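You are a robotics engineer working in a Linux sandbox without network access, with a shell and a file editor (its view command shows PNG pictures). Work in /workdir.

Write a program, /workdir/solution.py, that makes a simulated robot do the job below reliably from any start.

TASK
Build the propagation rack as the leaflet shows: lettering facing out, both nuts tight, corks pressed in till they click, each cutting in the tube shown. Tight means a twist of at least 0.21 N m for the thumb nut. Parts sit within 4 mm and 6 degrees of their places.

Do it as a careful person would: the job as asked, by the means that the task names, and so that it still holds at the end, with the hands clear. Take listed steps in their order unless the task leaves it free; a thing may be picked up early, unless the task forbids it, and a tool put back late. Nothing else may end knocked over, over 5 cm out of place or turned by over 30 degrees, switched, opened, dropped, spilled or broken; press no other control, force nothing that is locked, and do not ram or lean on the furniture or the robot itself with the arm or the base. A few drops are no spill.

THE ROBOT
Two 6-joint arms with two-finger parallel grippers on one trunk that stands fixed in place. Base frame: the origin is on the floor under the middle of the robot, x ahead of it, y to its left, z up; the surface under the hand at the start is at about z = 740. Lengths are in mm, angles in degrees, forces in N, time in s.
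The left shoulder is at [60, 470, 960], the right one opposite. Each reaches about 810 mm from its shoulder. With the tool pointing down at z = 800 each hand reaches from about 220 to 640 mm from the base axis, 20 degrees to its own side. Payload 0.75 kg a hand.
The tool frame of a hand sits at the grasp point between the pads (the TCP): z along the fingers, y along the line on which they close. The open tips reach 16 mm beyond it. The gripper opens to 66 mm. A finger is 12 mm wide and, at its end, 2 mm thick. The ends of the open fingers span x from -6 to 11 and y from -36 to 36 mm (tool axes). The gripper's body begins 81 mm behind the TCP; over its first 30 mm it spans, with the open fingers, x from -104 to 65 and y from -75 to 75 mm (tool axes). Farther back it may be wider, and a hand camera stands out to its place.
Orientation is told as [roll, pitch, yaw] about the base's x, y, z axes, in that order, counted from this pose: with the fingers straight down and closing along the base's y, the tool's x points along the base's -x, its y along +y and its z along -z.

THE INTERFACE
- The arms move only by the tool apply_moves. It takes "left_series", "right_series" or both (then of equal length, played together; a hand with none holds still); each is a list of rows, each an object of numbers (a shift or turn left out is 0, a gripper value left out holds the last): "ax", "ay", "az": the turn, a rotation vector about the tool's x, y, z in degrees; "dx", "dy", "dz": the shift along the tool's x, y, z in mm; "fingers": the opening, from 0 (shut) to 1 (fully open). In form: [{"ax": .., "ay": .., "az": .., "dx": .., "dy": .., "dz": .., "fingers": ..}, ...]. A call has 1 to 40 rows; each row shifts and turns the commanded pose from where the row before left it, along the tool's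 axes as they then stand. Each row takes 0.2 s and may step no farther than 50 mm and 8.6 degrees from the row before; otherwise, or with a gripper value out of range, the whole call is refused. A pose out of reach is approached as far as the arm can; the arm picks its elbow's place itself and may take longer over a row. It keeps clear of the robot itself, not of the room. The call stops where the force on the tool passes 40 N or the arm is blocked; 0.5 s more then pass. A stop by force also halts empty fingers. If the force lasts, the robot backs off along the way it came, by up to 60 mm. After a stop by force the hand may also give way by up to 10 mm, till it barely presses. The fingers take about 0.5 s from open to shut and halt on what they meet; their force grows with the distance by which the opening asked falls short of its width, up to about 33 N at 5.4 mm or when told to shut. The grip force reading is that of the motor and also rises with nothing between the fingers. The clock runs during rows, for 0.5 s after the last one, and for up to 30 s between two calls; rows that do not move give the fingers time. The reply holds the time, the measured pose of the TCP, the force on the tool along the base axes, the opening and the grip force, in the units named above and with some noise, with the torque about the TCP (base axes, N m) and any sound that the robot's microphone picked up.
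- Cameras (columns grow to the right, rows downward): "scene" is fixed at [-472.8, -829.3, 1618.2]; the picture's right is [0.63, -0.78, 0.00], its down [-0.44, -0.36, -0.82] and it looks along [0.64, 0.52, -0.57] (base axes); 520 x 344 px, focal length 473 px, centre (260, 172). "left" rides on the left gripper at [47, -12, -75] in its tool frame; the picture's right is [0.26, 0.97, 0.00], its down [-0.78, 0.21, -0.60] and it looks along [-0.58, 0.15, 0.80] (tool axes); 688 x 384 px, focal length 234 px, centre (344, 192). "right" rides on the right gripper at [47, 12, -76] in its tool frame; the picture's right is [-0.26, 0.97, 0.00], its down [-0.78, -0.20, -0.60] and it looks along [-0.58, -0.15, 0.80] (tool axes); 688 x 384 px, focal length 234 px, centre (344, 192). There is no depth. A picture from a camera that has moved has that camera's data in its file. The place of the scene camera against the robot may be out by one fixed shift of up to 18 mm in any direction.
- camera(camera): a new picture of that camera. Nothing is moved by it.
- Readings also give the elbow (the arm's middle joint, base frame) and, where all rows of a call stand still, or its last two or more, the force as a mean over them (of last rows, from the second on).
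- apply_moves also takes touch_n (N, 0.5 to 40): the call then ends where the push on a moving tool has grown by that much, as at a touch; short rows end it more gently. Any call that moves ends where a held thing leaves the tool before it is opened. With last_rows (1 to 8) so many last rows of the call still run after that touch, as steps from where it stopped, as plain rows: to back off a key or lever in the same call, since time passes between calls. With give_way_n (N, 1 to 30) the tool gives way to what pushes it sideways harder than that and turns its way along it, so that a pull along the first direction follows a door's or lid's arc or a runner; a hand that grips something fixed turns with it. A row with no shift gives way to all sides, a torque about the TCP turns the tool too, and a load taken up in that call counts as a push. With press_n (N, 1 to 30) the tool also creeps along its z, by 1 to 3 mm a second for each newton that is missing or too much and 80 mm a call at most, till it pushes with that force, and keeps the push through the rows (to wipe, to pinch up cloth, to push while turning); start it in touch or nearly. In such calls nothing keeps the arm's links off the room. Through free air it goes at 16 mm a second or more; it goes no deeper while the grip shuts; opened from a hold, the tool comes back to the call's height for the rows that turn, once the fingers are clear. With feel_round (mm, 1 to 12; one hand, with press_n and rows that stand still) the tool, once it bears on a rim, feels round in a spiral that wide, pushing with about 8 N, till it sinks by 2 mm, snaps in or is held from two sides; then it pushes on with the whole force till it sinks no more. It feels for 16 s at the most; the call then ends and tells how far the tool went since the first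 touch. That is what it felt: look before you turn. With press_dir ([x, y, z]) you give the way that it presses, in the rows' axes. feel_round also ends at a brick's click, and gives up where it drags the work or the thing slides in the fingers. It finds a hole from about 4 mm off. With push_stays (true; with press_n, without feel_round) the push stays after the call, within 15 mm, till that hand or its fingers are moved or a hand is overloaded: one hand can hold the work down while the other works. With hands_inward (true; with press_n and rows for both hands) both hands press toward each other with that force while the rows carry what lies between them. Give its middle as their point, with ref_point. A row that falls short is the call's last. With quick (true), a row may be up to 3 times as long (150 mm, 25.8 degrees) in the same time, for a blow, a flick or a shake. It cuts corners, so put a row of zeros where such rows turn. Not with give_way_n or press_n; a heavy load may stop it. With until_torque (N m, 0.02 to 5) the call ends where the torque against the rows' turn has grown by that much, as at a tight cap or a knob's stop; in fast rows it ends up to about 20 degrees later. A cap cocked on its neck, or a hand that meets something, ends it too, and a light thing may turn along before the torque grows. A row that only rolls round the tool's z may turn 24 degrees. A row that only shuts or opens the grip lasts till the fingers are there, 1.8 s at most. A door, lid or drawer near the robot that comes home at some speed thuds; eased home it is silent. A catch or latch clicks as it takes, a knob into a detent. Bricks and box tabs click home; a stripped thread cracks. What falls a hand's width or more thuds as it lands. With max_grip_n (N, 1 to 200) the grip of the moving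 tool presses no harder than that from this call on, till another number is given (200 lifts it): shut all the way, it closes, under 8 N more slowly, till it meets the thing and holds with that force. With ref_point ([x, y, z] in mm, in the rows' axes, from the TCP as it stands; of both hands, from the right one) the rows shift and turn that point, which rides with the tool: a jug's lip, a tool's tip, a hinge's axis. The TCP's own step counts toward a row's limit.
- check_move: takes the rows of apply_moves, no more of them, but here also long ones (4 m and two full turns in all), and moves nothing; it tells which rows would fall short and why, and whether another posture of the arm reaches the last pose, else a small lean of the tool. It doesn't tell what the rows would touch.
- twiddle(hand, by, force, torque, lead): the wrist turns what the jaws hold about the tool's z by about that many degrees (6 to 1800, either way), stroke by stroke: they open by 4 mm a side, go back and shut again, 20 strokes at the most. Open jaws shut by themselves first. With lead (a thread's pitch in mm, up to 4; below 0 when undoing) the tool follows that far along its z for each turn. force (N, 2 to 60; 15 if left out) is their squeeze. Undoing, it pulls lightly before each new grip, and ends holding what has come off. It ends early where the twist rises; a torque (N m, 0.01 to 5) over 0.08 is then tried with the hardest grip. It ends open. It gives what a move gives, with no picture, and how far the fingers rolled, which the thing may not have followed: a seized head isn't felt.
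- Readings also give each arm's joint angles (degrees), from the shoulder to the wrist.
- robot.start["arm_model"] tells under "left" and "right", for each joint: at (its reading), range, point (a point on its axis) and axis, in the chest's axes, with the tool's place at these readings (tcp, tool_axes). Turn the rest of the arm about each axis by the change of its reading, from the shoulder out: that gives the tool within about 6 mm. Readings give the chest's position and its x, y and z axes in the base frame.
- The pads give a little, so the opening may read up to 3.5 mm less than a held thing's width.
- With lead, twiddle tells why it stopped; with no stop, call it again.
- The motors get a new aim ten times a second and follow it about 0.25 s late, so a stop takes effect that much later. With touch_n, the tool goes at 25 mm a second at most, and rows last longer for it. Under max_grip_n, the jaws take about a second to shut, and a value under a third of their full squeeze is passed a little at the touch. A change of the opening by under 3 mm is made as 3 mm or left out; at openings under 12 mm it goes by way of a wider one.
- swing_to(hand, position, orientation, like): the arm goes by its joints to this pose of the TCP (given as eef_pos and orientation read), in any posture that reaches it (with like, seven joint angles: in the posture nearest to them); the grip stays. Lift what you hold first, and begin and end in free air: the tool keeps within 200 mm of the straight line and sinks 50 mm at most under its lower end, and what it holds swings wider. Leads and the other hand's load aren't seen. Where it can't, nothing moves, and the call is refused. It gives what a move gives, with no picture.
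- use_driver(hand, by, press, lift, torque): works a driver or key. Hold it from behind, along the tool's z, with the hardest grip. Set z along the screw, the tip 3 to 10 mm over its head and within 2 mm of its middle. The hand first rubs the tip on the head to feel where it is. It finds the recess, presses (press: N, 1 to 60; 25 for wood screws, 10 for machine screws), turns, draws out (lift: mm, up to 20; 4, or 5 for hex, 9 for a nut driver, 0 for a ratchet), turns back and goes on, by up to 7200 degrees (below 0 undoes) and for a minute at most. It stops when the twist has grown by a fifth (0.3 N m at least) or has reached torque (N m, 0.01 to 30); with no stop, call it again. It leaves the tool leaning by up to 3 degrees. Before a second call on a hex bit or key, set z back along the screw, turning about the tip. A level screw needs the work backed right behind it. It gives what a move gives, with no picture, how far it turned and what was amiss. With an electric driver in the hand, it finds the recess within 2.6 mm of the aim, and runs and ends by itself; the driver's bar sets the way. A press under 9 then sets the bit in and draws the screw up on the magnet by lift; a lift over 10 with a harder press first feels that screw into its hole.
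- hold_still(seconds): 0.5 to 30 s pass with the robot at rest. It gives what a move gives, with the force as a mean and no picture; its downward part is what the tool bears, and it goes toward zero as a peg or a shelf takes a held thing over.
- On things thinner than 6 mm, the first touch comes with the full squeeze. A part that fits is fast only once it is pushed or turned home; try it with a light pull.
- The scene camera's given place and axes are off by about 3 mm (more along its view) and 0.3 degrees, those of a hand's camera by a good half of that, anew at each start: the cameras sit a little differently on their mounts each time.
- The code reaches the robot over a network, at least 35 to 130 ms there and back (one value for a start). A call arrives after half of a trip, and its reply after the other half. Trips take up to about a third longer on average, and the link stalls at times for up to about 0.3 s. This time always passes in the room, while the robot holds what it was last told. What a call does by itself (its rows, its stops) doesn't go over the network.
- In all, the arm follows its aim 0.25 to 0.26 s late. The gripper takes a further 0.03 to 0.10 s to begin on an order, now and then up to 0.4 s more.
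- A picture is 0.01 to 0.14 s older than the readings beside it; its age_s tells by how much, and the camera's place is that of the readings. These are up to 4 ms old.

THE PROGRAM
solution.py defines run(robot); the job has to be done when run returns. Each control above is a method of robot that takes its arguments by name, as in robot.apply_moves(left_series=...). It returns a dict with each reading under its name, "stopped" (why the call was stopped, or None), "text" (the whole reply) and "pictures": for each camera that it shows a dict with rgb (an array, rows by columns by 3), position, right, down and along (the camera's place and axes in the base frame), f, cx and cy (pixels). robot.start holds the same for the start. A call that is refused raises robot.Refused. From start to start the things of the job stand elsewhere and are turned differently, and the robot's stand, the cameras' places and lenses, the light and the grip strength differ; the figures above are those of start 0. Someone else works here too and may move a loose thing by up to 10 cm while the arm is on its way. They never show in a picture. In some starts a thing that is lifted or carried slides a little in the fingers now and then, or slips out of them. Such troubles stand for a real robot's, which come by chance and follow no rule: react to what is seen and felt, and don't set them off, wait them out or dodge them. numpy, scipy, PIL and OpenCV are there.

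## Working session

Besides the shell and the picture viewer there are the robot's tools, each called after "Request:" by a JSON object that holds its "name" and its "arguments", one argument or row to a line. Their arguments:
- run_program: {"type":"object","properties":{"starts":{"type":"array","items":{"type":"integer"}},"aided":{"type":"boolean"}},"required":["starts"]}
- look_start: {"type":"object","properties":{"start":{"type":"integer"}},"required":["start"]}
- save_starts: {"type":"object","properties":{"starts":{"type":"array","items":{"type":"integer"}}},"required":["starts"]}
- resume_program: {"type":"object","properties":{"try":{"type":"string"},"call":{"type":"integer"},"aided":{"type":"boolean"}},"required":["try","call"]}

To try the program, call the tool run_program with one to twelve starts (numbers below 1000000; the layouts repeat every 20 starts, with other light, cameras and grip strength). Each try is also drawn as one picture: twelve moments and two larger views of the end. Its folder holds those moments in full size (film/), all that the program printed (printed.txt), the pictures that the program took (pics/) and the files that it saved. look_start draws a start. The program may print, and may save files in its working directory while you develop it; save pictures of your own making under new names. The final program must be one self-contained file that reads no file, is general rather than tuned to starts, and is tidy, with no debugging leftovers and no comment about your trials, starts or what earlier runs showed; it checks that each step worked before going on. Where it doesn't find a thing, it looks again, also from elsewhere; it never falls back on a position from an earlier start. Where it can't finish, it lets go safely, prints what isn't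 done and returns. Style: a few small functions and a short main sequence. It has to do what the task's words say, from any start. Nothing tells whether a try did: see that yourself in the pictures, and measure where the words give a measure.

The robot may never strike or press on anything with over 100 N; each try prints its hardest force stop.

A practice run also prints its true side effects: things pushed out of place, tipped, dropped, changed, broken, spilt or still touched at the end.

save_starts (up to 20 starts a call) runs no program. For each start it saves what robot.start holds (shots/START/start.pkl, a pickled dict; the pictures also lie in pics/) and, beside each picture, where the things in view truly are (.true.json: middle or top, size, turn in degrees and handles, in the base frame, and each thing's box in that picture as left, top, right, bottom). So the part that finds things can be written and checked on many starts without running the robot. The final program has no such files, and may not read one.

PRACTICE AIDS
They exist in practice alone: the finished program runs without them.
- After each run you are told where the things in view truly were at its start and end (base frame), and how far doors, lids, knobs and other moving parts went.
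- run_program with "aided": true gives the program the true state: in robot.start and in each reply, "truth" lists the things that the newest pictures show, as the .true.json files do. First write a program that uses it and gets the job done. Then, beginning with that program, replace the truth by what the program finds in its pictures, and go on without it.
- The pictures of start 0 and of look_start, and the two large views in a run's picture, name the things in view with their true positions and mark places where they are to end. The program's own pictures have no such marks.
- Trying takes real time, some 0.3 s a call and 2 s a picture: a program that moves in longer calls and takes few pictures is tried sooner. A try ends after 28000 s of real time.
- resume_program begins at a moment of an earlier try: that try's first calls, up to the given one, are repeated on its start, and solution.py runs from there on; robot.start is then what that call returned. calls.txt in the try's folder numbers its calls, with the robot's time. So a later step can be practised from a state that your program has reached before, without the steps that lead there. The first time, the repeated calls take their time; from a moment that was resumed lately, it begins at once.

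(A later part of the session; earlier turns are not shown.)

```bash
cd /workdir; cat src/40_fit.py src/50_find.py
```

```text
# ---------------------------------------------------------------- fitting a model to pictures

class Thing:
    """A thing of the job.  While an arm holds it, `grip` is its pose in that arm's tool frame."""

    def __init__(self, name, shape, pose=None):
        self.name, self.shape, self.rest = name, shape, pose
        self.arm = self.grip = self.width = self.margin = self.colours = None

    @property
    def pose(self):
        return self.arm.tool() @ self.grip if self.arm else self.rest

    @pose.setter
    def pose(self, pose):
        self.rest, self.grip = pose, inv(self.arm.tool()) @ pose if self.arm else None

    def pose_in(self, shot):
        return self.arm.tool(shot.hands[self.arm][0]) @ self.grip if self.arm else self.rest

    def points(self):
        return put(self.pose, self.shape.skin[::3])


def edge_clues(shape, pose, pivot, shot, blockers, reach):
    """For each edge point in view: how far it moves across the edge, in pixels, for a step about
    the pivot, and the offsets and strengths of the three best edges that the picture has there."""
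    points, steps, out, tones = shape.outline(put(inv(pose), shot.eye))
    points, steps, out = put(pose, points), steps @ pose[:3, :3].T, out @ pose[:3, :3].T
    seen = shot.inside(shot.pixels(points))
    if seen.any():
        seen[seen] = ~hidden(shot.blockers, shot.eye, points[seen], 1.0)
    if seen.any():
        own = [] if shape is TUBE else placed(shape.solids, pose)
        seen[seen] = ~hidden(blockers + own, shot.eye, points[seen], -0.4)
    if not seen.any():
        return None
    points, steps, out, tones = points[seen], steps[seen], out[seen], tones[seen]
    pixels = shot.pixels(points)
    along = (shot.pixels(points + steps / 10) - pixels) * 10
    weight, along = np.minimum(norm(along, axis=1) / 4, 1.5), unit(along)
    across = along[:, ::-1] * [1, -1]
    across *= np.where(((shot.pixels(points + out / 10) - pixels) * across).sum(1) < 0, -1, 1)[:, None]
    line = (pixels[:, None] + np.arange(-reach - 3, reach + 4)[:, None] * across[:, None]).astype(np.float32)
    colours = sum(cv2.remap(shot.rgb, line + np.float32(side * along[:, None]), None, cv2.INTER_LINEAR,
                            borderMode=cv2.BORDER_REPLICATE).astype(np.float32) for side in (-1.2, 0, 1.2)) / 3
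    change = colours[:, 3:-1] - colours[:, 1:-3]
    grey = change.mean(2)
    contrast = np.sqrt(grey ** 2 + 2 * ((change - grey[..., None]) ** 2).sum(2))
    before, here, after = contrast[:, :-2], contrast[:, 1:-1], contrast[:, 2:]
    offsets = np.arange(-reach, reach + 1) + (after - before) / np.maximum(4 * here - 2 * before - 2 * after, 1e-3)
    power = here / (colours[:, 3:-3].mean(2) + 30)
    strength = np.where((here > before) & (here >= after), power ** 2 / (power ** 2 + 0.07 ** 2), 0)
    for tone in set(tones):
        level = shot.level(tone, colours[tones == tone])
        inner, outer, rim = level[:, 1:-5], level[:, 5:-1], out[tones == tone].any(1)[:, None]
        stands_out = 1 - 0.45 * outer * (tone not in (GREY, PINE, GLASS))
        strength[tones == tone] *= 0.2 + 0.8 * np.where(rim, inner * stands_out, np.maximum(inner, outer))
    best = np.argsort(-strength, 1)[:, :3]
    depth = (points - shot.eye) @ shot.pose[:3, 2]
    gain = np.c_[across * shot.f, -((pixels - shot.centre) * across).sum(1)] / depth[:, None]
    gain = gain @ shot.pose[:3, :3].T @ pivot[:3, :3]
    slopes = np.c_[gain, np.radians(np.cross(put(inv(pivot), points), gain))]
    return slopes, np.take_along_axis(offsets, best, 1), np.take_along_axis(strength, best, 1), weight, pixels, across


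def best_step(slopes, offsets, strength, weight, spread):
    """Tries many steps of about this spread and narrows down on the one that meets most edges."""
    random = np.random.default_rng(0)
    few = random.permutation(len(weight))[:250]
    slopes, offsets, strength, weight = (a[few].astype(np.float32) for a in (slopes, offsets, strength, weight))
    middle, scatter = np.zeros(6), np.diag(spread ** 2)
    for count in (900, 400, 300, 200):
        steps = np.vstack([middle, random.multivariate_normal(middle, scatter, count)])
        moved = steps.astype(np.float32) @ slopes.T
        blur = np.clip(moved.std(0).mean() / 3, 0.8, 2.5)
        score = (strength / (1 + ((moved[..., None] - offsets) / blur) ** 2)).max(2) @ weight / weight.sum()
        score -= 0.006 * ((steps / spread) ** 2).sum(1)
        elite = steps[np.argsort(-score)[:count // 25]]
        middle, scatter = elite[0], np.cov(elite.T) * 0.7 + scatter * 0.03
    return middle


class Fit:
    """The pose of a shape that suits the pictures best, starting from a pose that is good to `spread`
    (three shifts and three turns about the pivot).  `match` is the share of its edges found there;
    `normal` and `pull` are its equations."""

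    def __init__(self, shape, pose, shots, spread, around=(), pivot=None):
        spread, step = np.array(spread, float) + 1e-3, np.zeros(6)
        pivot = pose if pivot is None else pivot
        self.pose, self.step, self.match, self.seen = pose, step, 0.0, 0.0
        self.normal, self.pull = np.zeros((6, 6)), np.zeros(6)
        scenes = [(shot, in_sight(around, shot)) for shot in shots]
        wide = spread[:3].max() + np.radians(spread[3:].max()) * norm(put(inv(pivot) @ pose, shape.skin), axis=1).max()
        for stage in range(3):
            moved = pivot @ nudge(step)
            clues = [edge_clues(shape, moved @ inv(pivot) @ pose, moved, shot, blockers,
                                4 if stage else int(np.clip(2.5 * wide * shot.f / norm(moved[:3, 3] - shot.eye), 4, 28)))
                     for shot, blockers in scenes]
            if not any(clues):
                return
            slopes, offsets, strength, weight = (np.concatenate(c) for c in list(zip(*filter(None, clues)))[:4])
            change = np.zeros(6) if stage else best_step(slopes, offsets, strength, weight, spread)
            for blur in (1.5, 1.0, 0.8):
                misses = offsets - (slopes @ change)[:, None]
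                trust = strength / (1 + (misses / blur) ** 2) ** 2
                miss, trust = np.take_along_axis(misses, trust.argmax(1)[:, None], 1)[:, 0], trust.max(1) * weight / 1.5
                normal = slopes.T * trust @ slopes
                change = change + np.linalg.solve(normal + np.diag(spread ** -2), slopes.T @ (trust * miss) - (step + change) / spread ** 2)
            step = step_between(np.eye(4), nudge(step) @ nudge(change))
        self.step, self.pose, self.seen = step, pivot @ nudge(step) @ inv(pivot) @ pose, weight.sum()
        self.match = (strength * (abs(misses) < 1.2)).max(1) @ weight / self.seen
        self.normal, self.pull = normal, normal @ step + step / spread ** 2


def fit_together(world, arm, plays, shots):
    """Fits things to several pictures at once, as this arm sees them.  A play is a list of things that
    move together, a pivot and a spread; each picture by the other arm has some play of its own.
    Gives the evidence for each play's first thing."""
    leaders = list(plays)
    plays = leaders + [([shot], plays[-1][1], [1.2, 1.2, 1.2, .15, .15, .15]) for shot in shots if shot.arm is not arm]
    total = np.zeros(6 * len(plays))
    for breadth in (1.3, 0.4):
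        normal, pull = np.eye(len(total)), -total
        for ((thing, *_), pivot, _), shot in itertools.product(leaders, shots):
            rows = np.hstack([((thing in members) - (shot in members)) * adjoint(inv(pivot) @ centre) * spread
                              for members, centre, spread in plays])
            fit = Fit(thing.shape, thing.pose_in(shot), [shot], breadth * norm(rows, axis=1), world.but(thing), pivot)
            trust = ramp(fit.match, .2, .6)
            normal, pull = normal + trust * rows.T @ fit.normal @ rows, pull + trust * rows.T @ fit.pull
        change = np.linalg.solve(normal, pull)
        total += change
        for (members, centre, spread), step in zip(plays, change.reshape(-1, 6)):
            for member in members:
                member.pose = centre @ nudge(step * spread) @ inv(centre) @ member.pose
    matches = [evidence(world, thing, shots) for (thing, *_), _, _ in leaders]
    note("  together", "".join("\n     %s %s" % (getattr(m[0], "name", "shot"), t * sp) for (m, _, sp), t in zip(plays, total.reshape(-1, 6))), np.array(matches))
    return matches


def evidence(world, thing, shots):
    """By how much the share of the thing's edges that these pictures show in their places is enough."""
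    clues = [edge_clues(thing.shape, thing.pose_in(shot), shift(), shot, in_sight(world.but(thing), shot), 3) for shot in shots]
    found = sum((strength * (abs(offsets) < 1.2)).max(1) @ weight for _, offsets, strength, weight, *_ in filter(None, clues))
    return found / (sum(clue[3].sum() for clue in filter(None, clues)) + 1) - ENOUGH[thing.shape]


def in_sight(things, shot):
    """All that can hide something in this picture, but for the hands."""
    solids = [np.array([[0, 0, 1, -TABLE + 2.0]])]
    for thing in things:
        if thing.shape is not TUBE:
            solids += placed(thing.shape.solids, thing.pose_in(shot))
    return solids


# ---------------------------------------------------------------- finding the things

TABLE_AREA = np.array([[150.0, -760.0], [790.0, 640.0]])
LIES_FLAT = {BASE: (0, 26.5), RAIL: (12, 12), PARTS_TRAY: (8.7, 8.7), PLANT_TRAY: (8.3, 8.3)}  # top face: z, height
ENOUGH = {BASE: .36, RAIL: .42, PARTS_TRAY: .23, PLANT_TRAY: .23, PLATE: .35, UPRIGHT: .38, NUT: .38, STOPPER: .38,
          TUBE: .25, CUTTING: .36}    # the least match of a thing that is where it is expected
CLEARLY = 0.25     # so much more leaves no doubt


def votes(shots, tone, points):
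    """For each point of a grid, the share of the pictures that show this tone there."""
    flat = np.ascontiguousarray(points, np.float32).reshape(-1, points.shape[-2], 3)
    tally = np.zeros(flat.shape[:2] + (2,), np.float32)
    for shot in shots:
        lens = np.array([[shot.f, 0, shot.centre[0] + .5], [0, shot.f, shot.centre[1] + .5], [0, 0, 1]])
        u, v, depth = cv2.split(cv2.transform(flat, lens @ inv(shot.pose)[:3]))
        depth = np.maximum(depth, 1)
        tally += cv2.remap(shot.layers(tone), u / depth, v / depth, cv2.INTER_LINEAR) * np.minimum(250 / depth, 1)[..., None] ** 2
    return (tally[..., 0] / (tally[..., 1] + 50)).reshape(points.shape[:-1])


def probes(shape):
    """Points of a shape that should show its tone, and points around it that should not."""
    if shape is BASE:
        rims = shape.edges[~shape.edges[:, 3].any(1)][::2]
        inward = unit(np.cross(Z, rims[:, 1]))
        return rims[:, 0] + 3 * inward, rims[:, 0] - 7 * inward
    points = RANDOM.uniform(shape.skin.min(0) - 11, shape.skin.max(0) + 11, (9000, 3))
    if shape in LIES_FLAT:
        points[:, 2] = LIES_FLAT[shape][0] - 2
    depth = distances(shape.solids[:1 if shape is CUTTING else 2], points).min(1)
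    return points[(depth < -1) & (depth > -12)][:70], points[(depth > 5) & (depth < 11)][:80]


def guess(shape, volume, origin):
    """The pose that best puts the shape where the votes are."""
    core, shell = probes(shape)
    flat, centre = shape in LIES_FLAT, core.mean(0)
    smooth = ndimage.gaussian_filter(volume, 0.6)

    def scores(poses):
        cells = ((put(poses, np.vstack([core, shell])) - origin) / 3).round().astype(int)
        found = smooth[tuple(np.moveaxis(cells.clip(0, np.array(smooth.shape) - 1), -1, 0))] * (flat | (cells[..., 2] >= 0))
        return found[..., :len(core)].mean(-1) - found[..., len(core):].mean(-1)

    def shaken(poses, reach, angle):
        turns = RANDOM.normal(0, angle, poses.shape[:-2] + (3,)) * [not flat, not flat, 1]
        change = np.tile(np.eye(4), poses.shape[:-2] + (1, 1))
        change[..., :3, :3] = Rotation.from_rotvec(turns.reshape(-1, 3), degrees=True).as_matrix().reshape(turns.shape + (3,))
        change[..., :3, 3] = RANDOM.normal(0, reach, turns.shape) * [1, 1, not flat]
        return poses @ shift(*centre) @ change @ shift(*-centre)

    count, patches = 12000, ndimage.label(volume >= 0.45 * volume.max())[0]
    chance = 1 / (np.bincount(patches.ravel())[patches[patches > 0]] + np.ptp(core, axis=0).max() * 8)
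    spots = RANDOM.choice(np.argwhere(patches) * 3 + origin, count, p=chance / chance.sum())
    poses = spin(2, RANDOM.uniform(0, 360, count))
    if not flat:
        lean = np.where(RANDOM.random(count) < 0.8, RANDOM.normal(90, 15, count), RANDOM.uniform(0, 180, count))
        poses = poses @ spin(0, lean) @ spin(2, RANDOM.uniform(0, 360, count))
    poses[:, :3, 3] = spots - np.einsum("nij,nj->ni", poses[:, :3, :3], RANDOM.choice(core, count))
    poses = poses[np.argsort(-scores(poses))[:50]]
    for reach in (8, 6, 4, 3, 2, 1.5, 1, 1, .6):
        tries = shaken(np.repeat(poses[:, None], 30, 1), reach, np.degrees(reach / np.ptp(core, axis=0).max() * 1.5))
        tries[:, 0] = poses
        poses = tries[np.arange(len(poses)), scores(tries).argmax(1)]
    if flat:
        poses[:, 2, 3] = TABLE + LIES_FLAT[shape][1] - LIES_FLAT[shape][0]
    return poses[scores(poses).argmax()]


def squared(pose, shape):
    """The pose, tipped about the shape's middle till its most upright axis is plumb."""
    up, middle = pose[2, :3], shape.skin.mean(0)
    axis = np.eye(3)[abs(up).argmax()] * np.sign(up[abs(up).argmax()])
    turn = unit(np.cross(axis, up)) * np.degrees(np.arccos(min(axis @ up, 1)))
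    return pose @ nudge(np.r_[middle, turn]) @ shift(*-middle)


def dropped(world, shape, pose):
    """The pose, raised or lowered a little till the shape rests on what is under it."""
    poses = np.array([shift(z=z) @ pose for z in range(-12, 13)])
    free = gaps(carried(poses, shape.balls()), [thing for thing in world.but() if thing.shape in LIES_FLAT]) > -0.5
    return poses[free.argmax()] if free.any() else pose


def leafy(poses, shots):
    """How well the pictures show the ends of the stem, the leaf and its stalk, for each pose of a cutting."""
    leaf = np.max([votes(shots, tone, put(poses, LEAF)).mean(1) for tone in (GREEN, PINK, PURPLE)], 0)
    ends = votes(shots, STEM, put(poses, np.outer([5, 9, 160, 164, -2, -6, 171, 175], Z))) @ np.repeat([1, -1], 4) / 4
    sunk = TABLE - put(poses, CUTTING.skin)[..., 2].min(1)
    return votes(shots, STEM, put(poses, STALK)).mean(1) + leaf + ends - ramp(sunk, 4, 20)


def variants(world, thing, pose, shots):
    """The poses that look much like this one from afar."""
    def flipped(z):
        return pose @ shift(z=z) @ spin(0, 180) @ shift(z=-z)

    shape = thing.shape
    if shape in (PARTS_TRAY, PLANT_TRAY):
        return list(pose @ spin(2, np.arange(0, 360, 90)))
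    if shape is BASE:
        return [pose @ shift(x, 12) @ spin(2, angle) @ shift(y=-12) for x in (0, -60, 60) for angle in (0, 180)]
    if shape in (NUT, STOPPER):
        middle = shape.skin.mean(0)
        axes = [Z, -Z, Z + pose[:3, 2] * np.sign(pose[2, 2])] + list(ring(1, 0.45))
        return [dropped(world, shape, frame(put(pose, middle), axis) @ shift(*-middle)) for axis in axes]
    if shape is CUTTING:
        pose = best_fit(world, thing, [pose], shots).pose
        poses = np.vstack([way @ shift(z=z) @ spin(2, np.arange(0, 360, 6)) for way in (pose, flipped(85)) for z in range(-60, 61, 3)])
        return [poses[leafy(poses, shots).argmax()]]
    if shape is UPRIGHT:
        return [way @ shift(z=z) for way in (pose, flipped(24), squared(pose, shape), squared(flipped(24), shape)) for z in (0, -6, 6)]
    return [pose, squared(pose, shape)]


def clear_views(shots, points, count):
    """The pictures that show the most of these points from nearest."""
    def worth(shot):
        pixels = shot.pixels(points)
        inside = shot.inside(pixels)
        cells = pixels[inside].astype(int) // 8
        return ((1 - shot.covered[cells[:, 1], cells[:, 0]]) / norm(points[inside] - shot.eye, axis=1)).sum()
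    return sorted(shots, key=worth, reverse=True)[:count]


def play_of(shape, pose, loose):
    """The pivot and the spread for a shape that lies or stands near this pose."""
    plumb = shape in (NUT, STOPPER) and abs(pose[2, 2]) > 0.999
    lean = 0.3 if plumb else np.degrees(3.7 / np.ptp(shape.skin, axis=0).max()) * loose
    spread = ([2.5 * loose, 2.5 * loose, 1.5, .3, .3, 1.2 * loose] if shape in LIES_FLAT
              else [2 * loose] * 3 + [lean, lean, 3 * loose * (shape in (PLATE, UPRIGHT, CUTTING))])
    return pose @ shift(z=shape.skin[:, 2].mean()), spread


def best_fit(world, thing, poses, shots):
    """Fits the thing from each of these poses, till one leaves no doubt, and refines the best."""
    def fitted(pose, loose):
        pivot, spread = play_of(thing.shape, pose, loose)
        return Fit(thing.shape, pose, clear_views(shots, put(pose, thing.shape.skin[::3]), 7), spread, world.but(thing), pivot)

    fits = []
    for pose in poses:
        fits.append(fitted(pose, 1.3))
        if thing.shape in (NUT, STOPPER) and fits[-1].match > 0.7:
            break
    best = fitted(max(fits, key=lambda fit: fit.match + 0.08 * (tilt(fit.pose) < 2)).pose, 0.6)
    sunk = TABLE - put(best.pose, thing.shape.skin[:100])[:, 2].min()
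    best.pose = shift(z=max(sunk, 0) * (thing.shape not in LIES_FLAT)) @ best.pose
    best.margin = best.match * ramp(best.seen, 4, 12) - ENOUGH[thing.shape]
    note("fit", thing.name, put(best.pose, thing.shape.skin.mean(0)), tilt(best.pose), best.match, best.seen, np.array([f.match for f in fits]))
    return best


def search(world, things, shots, area, top):
    """Looks for these things, all of one shape, in an area of the table and up to some height above it."""
    shape = things[0].shape
    heights = [TABLE + LIES_FLAT[shape][1]] if shape in LIES_FLAT else np.arange(TABLE + 1, TABLE + top, 3)
    grid = np.stack(np.meshgrid(*[np.arange(*ends, 3) for ends in area.T], heights, indexing="ij"), -1).astype(np.float32)
    volume = votes(shots, SHADE if shape is BASE else shape.tones[0], grid.swapaxes(1, 2)).swapaxes(1, 2)

    def rub_out(other, pose):
        margin = 8 if other in (LEAFLET, RAIL) else 3 if shape.tones[0] in other.tones else -1
        strong = volume > 0.1
        clear = distances(placed(other.solids, pose), grid[strong]).min(1) > margin
        if other is shape and shape not in LIES_FLAT:
            clear &= cdist(grid[strong][:, :2], put(pose, shape.skin)[::2, :2]).min(1) > 9
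        volume[strong] *= clear

    for other in world.but():
        if not other.arm:
            rub_out(other.shape, other.pose)
    fits = []
    while len(fits) < len(things) + 3 and sum(fit.margin > CLEARLY for fit in fits) < len(things) and volume.max() > 0.2:
        pose = guess(shape, volume, grid[0, 0, 0])
        fit = best_fit(world, things[0], variants(world, things[0], pose, shots), shots)
        if shape not in LIES_FLAT:
            rub_out(shape, fit.pose if fit.margin > 0 else pose)
        fits.append(fit)
    for fit in sorted(fits, key=lambda fit: -fit.margin):
        free = [thing for thing in things if thing.pose is None]
        if free and fit.margin > 0 and not overlaps(world, shape, fit.pose):
            free[0].pose, free[0].margin = fit.pose, fit.margin


def overlaps(world, shape, pose):
    """Whether another thing of this shape is known to be there."""
    middle = put(pose, shape.skin[::3]).mean(0)
    return any(other.shape is shape and norm(other.points().mean(0) - middle) < 20 for other in world.but())
```

```bash
cd /workdir; cat src/55_survey.py src/56_all.py src/60_plan.py
```

```text
# ---------------------------------------------------------------- the first look round

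ROUND_TRIP = [(300, 330, 985, 0, 0, 0), (400, 400, 985, -90, 10, 0), (420, 330, 1000, 0, 22, -15), (400, 220, 985, -80, 15, 10),
              (500, 280, 1020, -160, 5, 0), (440, 100, 1020, -170, 0, -15), (380, 60, 1000, -80, 25, 0),
              (330, -20, 985, -30, 12, 15), (420, 80, 1000, -10, 25, 0), (310, 130, 985, 0, 8, -12), (380, 60, 985, 75, 12, 0),
              (400, 200, 985, 70, 8, 15)]     # x, y, z, yaw, lean and roll of the left hand; the right one mirrors them


def look_round(world):
    """Takes pictures from all round the table, with one arm after the other."""
    shots = []
    for arm, side in zip(world.arms, (1, -1)):
        park(world, arm.other)
        for x, y, z, yaw, lean, roll in ROUND_TRIP:
            arm.travel(arm.solve(pointing((x, side * y, z), side * yaw, lean, side * roll), 4))
            shots.append(Shot(arm))
        balance_white(arm, shots)
    park(world, world.arms[1])
    return shots


def leaflet_pose(features):
    """The leaflet leans back by 30 degrees and holds most of the features above the table."""
    features = features[(features[:, 2] > TABLE + 30) & (norm(features[:, :2], axis=1) < 1000)]
    poses = spin(2, np.arange(-135, -45, 0.5)) @ spin(0, 60)
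    depths = np.sort(features @ poses[:, :3, 2].T, 0).T
    counts = np.array([np.searchsorted(row, row + 5) - np.arange(len(row)) for row in depths])
    best, first = np.unravel_index(counts.argmax(), counts.shape)
    local = put(inv(poses[best]), features)
    local = local[abs(local[:, 2] - depths[best, first] - 2.5) < 3]
    local = local[abs(local[:, 0] - np.median(local[:, 0])) < 300]
    pose = poses[best] @ shift(np.percentile(local[:, 0], [0.5, 99.5]).mean(), 0, np.median(local[:, 2]))
    return pose @ shift(y=(TABLE - pose[2, 3]) / pose[2, 1])


def level(world, shots):
    """The calibration leaves the height and the slope of the table open; the things that lie flat tell them."""
    flat = [thing for thing in world.but() if thing.shape in LIES_FLAT]
    feet = np.vstack([put(thing.pose, ring(25, LIES_FLAT[thing.shape][0] - LIES_FLAT[thing.shape][1], 4)) for thing in flat])
    middle = feet.mean(0)
    up = np.linalg.svd(feet - middle)[2][2]
    change = shift(*middle[:2], TABLE) @ inv(frame(middle, up * np.sign(up[2])))
    for arm in world.arms:
        arm.errors[0] = step_between(arm.shoulder, change @ arm.shoulder @ nudge(arm.errors[0]))
    for thing in world.but(world.things[0]):
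        thing.pose = change @ thing.pose
    for shot in shots:
        shot.locate()


# ---------------------------------------------------------------- finding everything

HOLDERS = {PARTS_TRAY: {PLATE: [shift(0, -80, 9)], UPRIGHT: [shift(x, 80, 24.5) for x in (-50, 50)],
                        STOPPER: [shift(x, -30, 19) for x in (-81, -27, 27, 81)]},
           PLANT_TRAY: {TUBE: [shift(x, -60, 9) for x in SLOTS], CUTTING: [shift(x, 18, 7.3) @ spin(0, -3) for x in SLOTS]}}
LEAVES = {"green cutting": GREEN, "pink cutting": PINK, "white cutting": WHITE, "purple cutting": PURPLE}    # from left to right


def missing(world, shape=None):
    return [thing for thing in world.things if thing.pose is None and shape in (None, thing.shape)]


def look_in_holders(world, shots):
    for tray in world.but():
        for shape, offsets in HOLDERS.get(tray.shape, {}).items():
            for pose in tray.pose @ np.array(offsets):
                if missing(world, shape) and not overlaps(world, shape, pose):
                    thing = missing(world, shape)[0]
                    fit = best_fit(world, thing, [pose], shots)
                    if fit.margin > CLEARLY / 5:
                        thing.pose, thing.margin = fit.pose, fit.margin + CLEARLY


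def tell_leaves_apart(world):
    """Deals the places of the loose cuttings out among them by the colours of their leaves."""
    cuttings = [thing for thing in world.but(*world.rack) if thing.shape is CUTTING and not thing.arm]
    suits = [[other.colours[cutting.name] for other in cuttings] for cutting in cuttings]
    note("leaves", np.array(suits))
    dealt = [(cuttings[i].pose, cuttings[i].colours, cuttings[i].margin) for i in linear_sum_assignment(suits, True)[1]]
    for cutting, found in zip(cuttings, dealt):
        cutting.pose, cutting.colours, cutting.margin = found


def read_plate(plate, shots):
    """Turns the plate's pose so that the lettering is in the upper half of its -y face, by the best view of a face."""
    band = corners(np.linspace(-30, 30, 40), [-2.5], (27, 29, 31))
    views = [(unit(put(pose, band[0]) - shot.eye) @ pose[:3, 1] / norm(put(pose, band[0]) - shot.eye), shot, pose)
             for pose in plate.pose @ spin(2, np.array([0, 180])) for shot in shots
             if shot.inside(shot.pixels(put(pose, band)), 30).all() and not hidden(shot.blockers, shot.eye, put(pose, band)).any()]
    size, shot, pose = max(views, key=lambda view: view[0], default=(0, None, None))
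    if size < 0.0007:
        return
    upper, middle, lower = [shot.colours(put(pose, band - [0, 0, down])).mean() / shot.white for down in (0, 10.5, 16)]
    note("lettering", size, np.array([upper, middle, lower]))
    if upper > 0.33:
        plate.pose = pose
    elif min(middle, lower) > 0.3:
        plate.pose = pose @ shift(z=42) @ spin(1, 180)
    else:
        plate.pose = pose @ spin(2, 180)


def find_missing(world, shots, area=TABLE_AREA, top=70):
    """Looks in these pictures for all things whose places are not known; gives those that it found."""
    sought = missing(world)
    for shape in (RAIL, BASE, PARTS_TRAY, PLANT_TRAY, None, UPRIGHT, NUT, STOPPER, CUTTING, PLATE, TUBE):
        if shape is None:
            look_in_holders(world, shots)
        elif missing(world, shape):
            search(world, missing(world, shape), shots, area, top)
    found = [thing for thing in sought if thing.pose is not None]
    for thing in found:
        if thing.shape is PLATE:
            read_plate(thing, shots)
        if thing.shape is CUTTING:
            thing.colours = {name: votes(shots, tone, put(thing.pose, LEAF)[None]).mean() for name, tone in LEAVES.items()}
    if any(thing.shape is CUTTING for thing in found) and not missing(world, CUTTING):
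        tell_leaves_apart(world)
    return found


def look_at(world, place, count, distance):
    """Pictures of a place from above and from several sides, by the arms that hold nothing."""
    shots = []
    for arm in sorted(world.arms, key=lambda arm: norm(arm.shoulder[:2, 3] - place[:2])):
        if not arm.held and len(shots) < count:
            if not arm.other.held:
                park(world, arm.other)
            arm.open_to(OPENING)
            for _ in range(count - len(shots)):
                shots += view(world, arm, place + ring(30, 0), [shot.eye for shot in shots], None, distance, 50)
    return shots


def look_closer(world, thing):
    """Finds a thing anew from near where it was last seen; its place is unknown if it does not show clearly."""
    place, last = thing.points().mean(0), thing.pose
    shots = look_at(world, place, 4, 215)
    others, thing.pose = missing(world), None
    fit = best_fit(world, thing, [last], shots)
    if fit.margin > CLEARLY and thing.shape is not CUTTING:
        thing.pose, thing.margin = fit.pose, fit.margin
    elif shots:
        reach = 130 + np.ptp(thing.shape.skin, axis=0).max() / 2
        find_missing(world, shots, place[:2] + [[-reach], [reach]], 130)
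    for found in world.but():
        if found in (thing, *others) and found.margin < CLEARLY / 3:
            found.pose = None
    snap("closer_" + thing.name, shots, world.but(), place, 110)


def find_all(world, found):
    """Makes sure of the things just found from afar, and looks all over the table for those still missing."""
    for rounds_left in (2, 1, 0):
        doubtful = [thing.pose for thing in found if thing.margin < CLEARLY * 0.6 or thing.shape is CUTTING and tilt(thing.pose) > 20]
        for pose in doubtful:
            look_closer(world, next(thing for thing in world.things if thing.pose is pose))
        if not missing(world):
            return
        if rounds_left:
            found = find_missing(world, [shot for y, x in itertools.product(range(450, -601, -210), (280, 520))
                                         for shot in look_at(world, np.array([x, y, TABLE]), 2, 290)], top=110)
    raise Trouble("the %s is nowhere to be seen" % missing(world)[0].name)
# ---------------------------------------------------------------- choosing grips

BACK_OFF, LIFT, SLACK = 50, 50, 14     # before a grip and after it; how much wider than the thing the fingers open


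class Grips:
    """The ways to hold a shape: the tool's pose in its frame, the width between the pads, and a cost."""

    def __init__(self, shape, turns, force):
        self.shape, self.turns, self.force = shape, spin(2, np.array(turns)), force
        self.poses, self.widths, self.costs = np.zeros((0, 4, 4)), np.zeros(0), np.zeros(0)

    def add(self, at, width, cost, depths, leans=range(-90, 91, 15), sides=(0, 180), lean_cost=0.5):
        """Grips on the point `at`: the pads close along y of that frame, the fingers lean from its -z."""
        for side, lean, depth in itertools.product(sides, leans, depths):
            pose = at @ spin(2, side) @ spin(1, 180 - lean) @ shift(-2, 0, -depth)
            spheres = carried(pose, np.vstack([hand_balls(width + 4), hand_balls(width + SLACK)]))
            if (distances(self.shape.solids, spheres[:, :3]).min(1) > spheres[:, 3] - 0.5).all():
                self.poses, self.widths = np.concatenate([self.poses, [pose]]), np.r_[self.widths, width]
                self.costs = np.r_[self.costs, cost + lean_cost * (lean / 45) ** 2 + 0.12 * (depth - depths[0])]
        return self


ROUND, ALL_ROUND = range(0, 360, 15), range(-180, 180, 15)
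GRIPS = {grips.shape: grips for grips in (
    Grips(PLATE, [0], 200).add(shift(0, 0, 32), 5, 0, [7]).add(shift(-27, 0, 31), 5, .5, [7]).add(shift(27, 0, 31), 5, .5, [7])
    .add(shift(-25, 0, 21) @ spin(0, 90), 42, 2, [11, 14], ALL_ROUND, lean_cost=0)
    .add(shift(25, 0, 21) @ spin(0, 90), 42, 2, [11, 14], ALL_ROUND, lean_cost=0),
    Grips(UPRIGHT, [0, 180], 200).add(shift(z=48), 44, 0, [6, 11], range(-120, 121, 15), [0])
    .add(shift(z=48), 16, .2, [6], sides=[90]).add(shift(z=14), 44, 1, [6, 11], ALL_ROUND, [0], 0)
    .add(shift(z=12), 16, 1, [6], ALL_ROUND, [90], 0),
    Grips(RAIL, [0, 180], 200).add(shift(z=7), 44, 0, [11, 12.5, 14], range(-60, 61, 10), [0], 1),
    Grips(NUT, ROUND, 200).add(shift(z=11.5), 30, 0, [9, 11, 13], range(-90, 91, 10), [0], 2),
    Grips(STOPPER, ROUND, 20).add(shift(z=6), 30, 0, [9, 12], sides=[0], lean_cost=1)
    .add(shift(z=-5), 22, 2, [13], range(105, 256, 15), [0], 0),
    Grips(TUBE, ROUND, 20).add(shift(z=101), 25, 0, [9], sides=[0]).add(shift(z=55), 25, 1, [5], range(-120, 121, 15), [0], 0),
    Grips(CUTTING, [0], 8).add(shift(z=156), 6.4, 0, [8, 12, 14.5], range(-105, 106, 15), ROUND, 0.3)
    .add(shift(z=105), 6.4, 1, [8, 12, 14.5], range(-135, 136, 15), ROUND, 0))}


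def rate(arm, tools, widths, lift, things):
    """What it costs to come to these tool poses with open fingers and to rise from them."""
    ways = np.array([tools, shift(z=5) @ tools, tools @ shift(z=-18), tools @ shift(z=-BACK_OFF),
                     shift(z=lift / 2) @ tools, shift(z=lift) @ tools])
    q = arm.solve(ways)
    cost = strain(q).max(0) + (tilt(tools @ spin(0, 180)) / 90) ** 2 * 0.5
    for width in np.unique(widths):
        some = np.isfinite(cost) & (widths == width)
        for way, (least, weight) in enumerate([(-1, 1), (1, 4), (2, 3), (7, 2), (2, 2), (6, 2)]):
            if some.any():
                gap = gaps(arm.body(q[way, some], min(width + SLACK, OPENING), load=False), things)
                cost[some] += np.where(gap > least, weight * ramp(gap, 1, -1) if least < 0 else weight / np.maximum(gap, 1), np.inf)
                some &= np.isfinite(cost)
    return cost


def rate_grips(world, arm, thing, pose, lift):
    """For each grip on a thing at this pose: its cost, and the pose turned as suits that grip best."""
    grips = GRIPS[thing.shape]
    poses = pose @ grips.turns
    tools = (poses[:, None] @ grips.poses).reshape(-1, 4, 4)
    cost = rate(arm, tools, np.tile(grips.widths, len(poses)), lift, world.but(thing)).reshape(len(poses), -1)
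    return cost.min(0), poses[cost.argmin(0)]


RESTS = {NUT: [shift(z=0)], STOPPER: [shift(z=10.3)], RAIL: [shift()],
         UPRIGHT: [shift(z=8) @ spin(1, 90) @ shift(z=-30), shift(z=15)]}     # how a thing may be put down on the table


def stopovers(shape, in_air, count):
    """Random poses that both arms may reach, in the air or on the table."""
    poses = spin(2, RANDOM.uniform(0, 360, count))
    if not in_air:
        poses = poses @ RANDOM.choice(RESTS[shape], count) @ RANDOM.choice(GRIPS[shape].turns, count)
        poses[:, :3, 3] += RANDOM.uniform([230, -200, TABLE], [460, 200, TABLE], (count, 3))
        return poses
    if shape is not TUBE:
        poses = poses @ spin(0, np.degrees(np.arccos(RANDOM.uniform(-1, 1, count)))) @ spin(2, RANDOM.uniform(0, 360, count))
    poses[:, :3, 3] = RANDOM.uniform([280, -90, 860], [430, 90, 1000], (count, 3))
    return poses @ shift(*-shape.skin.mean(0))


class Hold:
    """A way for an arm to hold a thing."""

    def __init__(self, arm, tool, width, cost):
        self.arm, self.tool, self.width, self.cost = arm, tool, width, cost      # the tool's pose in the thing's frame


def holds_at(world, thing, pose, lift):
    """The best Hold for each arm and grip, or None, on a thing at this pose."""
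    grips, holds = GRIPS[thing.shape], []
    for arm in world.arms:
        costs, poses = rate_grips(world, arm, thing, pose, lift)
        holds += [Hold(arm, inv(pose) @ turned @ tool, width, cost + own / 2) if np.isfinite(cost) else None
                  for cost, turned, tool, width, own in zip(costs, poses, grips.poses, grips.widths, grips.costs)]
    return holds


def drawn(holds, count, turns):
    """Random picks of these holds, the cheaper ones more often, each turned at random about the thing's axis."""
    chance = np.exp(-np.array([hold.cost for hold in holds]) / 2)
    return [Hold(hold.arm, turn @ hold.tool, hold.width, hold.cost)
            for hold, turn in zip(RANDOM.choice(holds, count, p=chance / chance.sum()), RANDOM.choice(turns, count))]


def crowding(bodies):
    """What it costs that two hands come so near in a handover; each body is given at its grip and drawn back."""
    gap = min(ball_gaps(bodies[0], bodies[1][0]).min(), ball_gaps(bodies[1], bodies[0][0]).min())
    return 25 / gap if gap > 9 else np.inf


def relay(world, thing, firsts, seconds, in_air):
    """The best stopover where the thing can change from one of the first holds to one of the second:
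    its cost, the first hold, the thing's pose there and the second hold."""
    things, back = world.but(thing), np.array([shift(z=-z) for z in (0, 20, BACK_OFF)])
    pairs = list(zip(drawn(firsts, 700, [shift()]), drawn(seconds, 700, GRIPS[thing.shape].turns)))
    costs = np.array([first.cost + second.cost for first, second in pairs])
    if in_air:
        costs += [crowding([carried(hold.tool @ back, hand_balls(hold.width + SLACK)) for hold in pair]) for pair in pairs]
    best, count = (np.inf, None, None, None), 25000
    if np.isinf(costs).all():
        return best
    picks, poses = RANDOM.choice(np.flatnonzero(np.isfinite(costs)), count), stopovers(thing.shape, in_air, count)
    tools = poses @ np.array([[hold.tool for hold in side] for side in zip(*pairs)])[:, picks]
    widths = np.array([[hold.width for hold in side] for side in zip(*pairs)])[:, picks]
    rough = costs[picks] + sum(strain(hold.arm.solve(tool)) for hold, tool in zip(pairs[0], tools))
    rough[put(tools, HAND_BALLS[:, :3])[..., 2].min((0, 2)) < TABLE + 22] = np.inf
    top = np.argsort(rough)[:min(500, np.isfinite(rough).sum())]
    if not len(top):
        return best
    room = [gaps(carried(shift(z=up) @ poses[top], thing.shape.balls()), things) for up in (10, 40)]
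    cost = costs[picks[top]] + np.where((room[0] > (29 if in_air else 9)) & (room[1] > 20), 0, np.inf)
    for hold, tool, width in zip(pairs[0], tools, widths):
        cost += rate(hold.arm, tool[top], width[top], 0 if in_air else LIFT, things)
    for i, total in sorted(zip(top, cost), key=lambda way: way[1])[:60]:
        if total < best[0] and (not in_air or np.isfinite(crowding([
                hold.arm.body(hold.arm.solve(poses[i] @ hold.tool @ back), hold.width + SLACK, load=False) for hold in pairs[picks[i]]]))):
            best = total, pairs[picks[i]][0], poses[i], pairs[picks[i]][1]
    return best


def best_relay(world, thing, firsts, seconds):
    ways = [(np.inf, None, None, None)]
    for giver, taker, in_air in itertools.product(world.arms, world.arms, (False, True)):
        sides = [[hold for hold in holds if hold and hold.arm is arm] for arm, holds in ((giver, firsts), (taker, seconds))]
        if all(sides) and (giver is not taker if in_air else thing.shape in RESTS):
            ways.append(relay(world, thing, *sides, in_air))
    return min(ways, key=lambda way: way[0])


def goal_for_hold(world, thing, goal, lift):
    """The goal, turned as suits the hand that holds the thing, and the cost of that."""
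    poses = goal @ GRIPS[thing.shape].turns
    cost = rate(thing.arm, poses @ inv(thing.grip), np.full(len(poses), thing.width), lift, world.but(thing))
    return poses[cost.argmin()], cost.min()


def plan(world, thing, goal, lift):
    """How to get a thing to its goal: the first hold and, if it has to change, the stopover and second hold."""
    if thing.arm:
        firsts = [Hold(thing.arm, inv(thing.grip), thing.width, 0)]
        cost, first = goal_for_hold(world, thing, goal, lift)[1] / 4, firsts[0]
    if not thing.arm or cost > 6:
        lasts = holds_at(world, thing, goal, lift)
    if not thing.arm:
        firsts = holds_at(world, thing, thing.pose, LIFT)
        cost, first = min(((a.cost + b.cost, a) for a, b in zip(firsts, lasts) if a and b),
                          key=lambda way: way[0], default=(np.inf, None))
    other = best_relay(world, thing, firsts, lasts) if cost > 6 else (np.inf,)
    if min(cost, other[0]) == np.inf and any(lasts):
        grips = GRIPS[thing.shape]
        other = best_relay(world, thing, firsts, [Hold(arm, *grip) for arm in world.arms if any(hold and hold.arm is arm.other for hold in lasts)
                                                  for grip in zip(grips.poses, grips.widths, grips.costs)])
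        note("  two relays")
    note("  plan", thing.name, cost, other[0])
    if min(cost, other[0]) == np.inf:
        raise Trouble("no grip brings the %s to its place" % thing.name)
    return (first, None, None) if cost < other[0] + 1 else other[1:]
```

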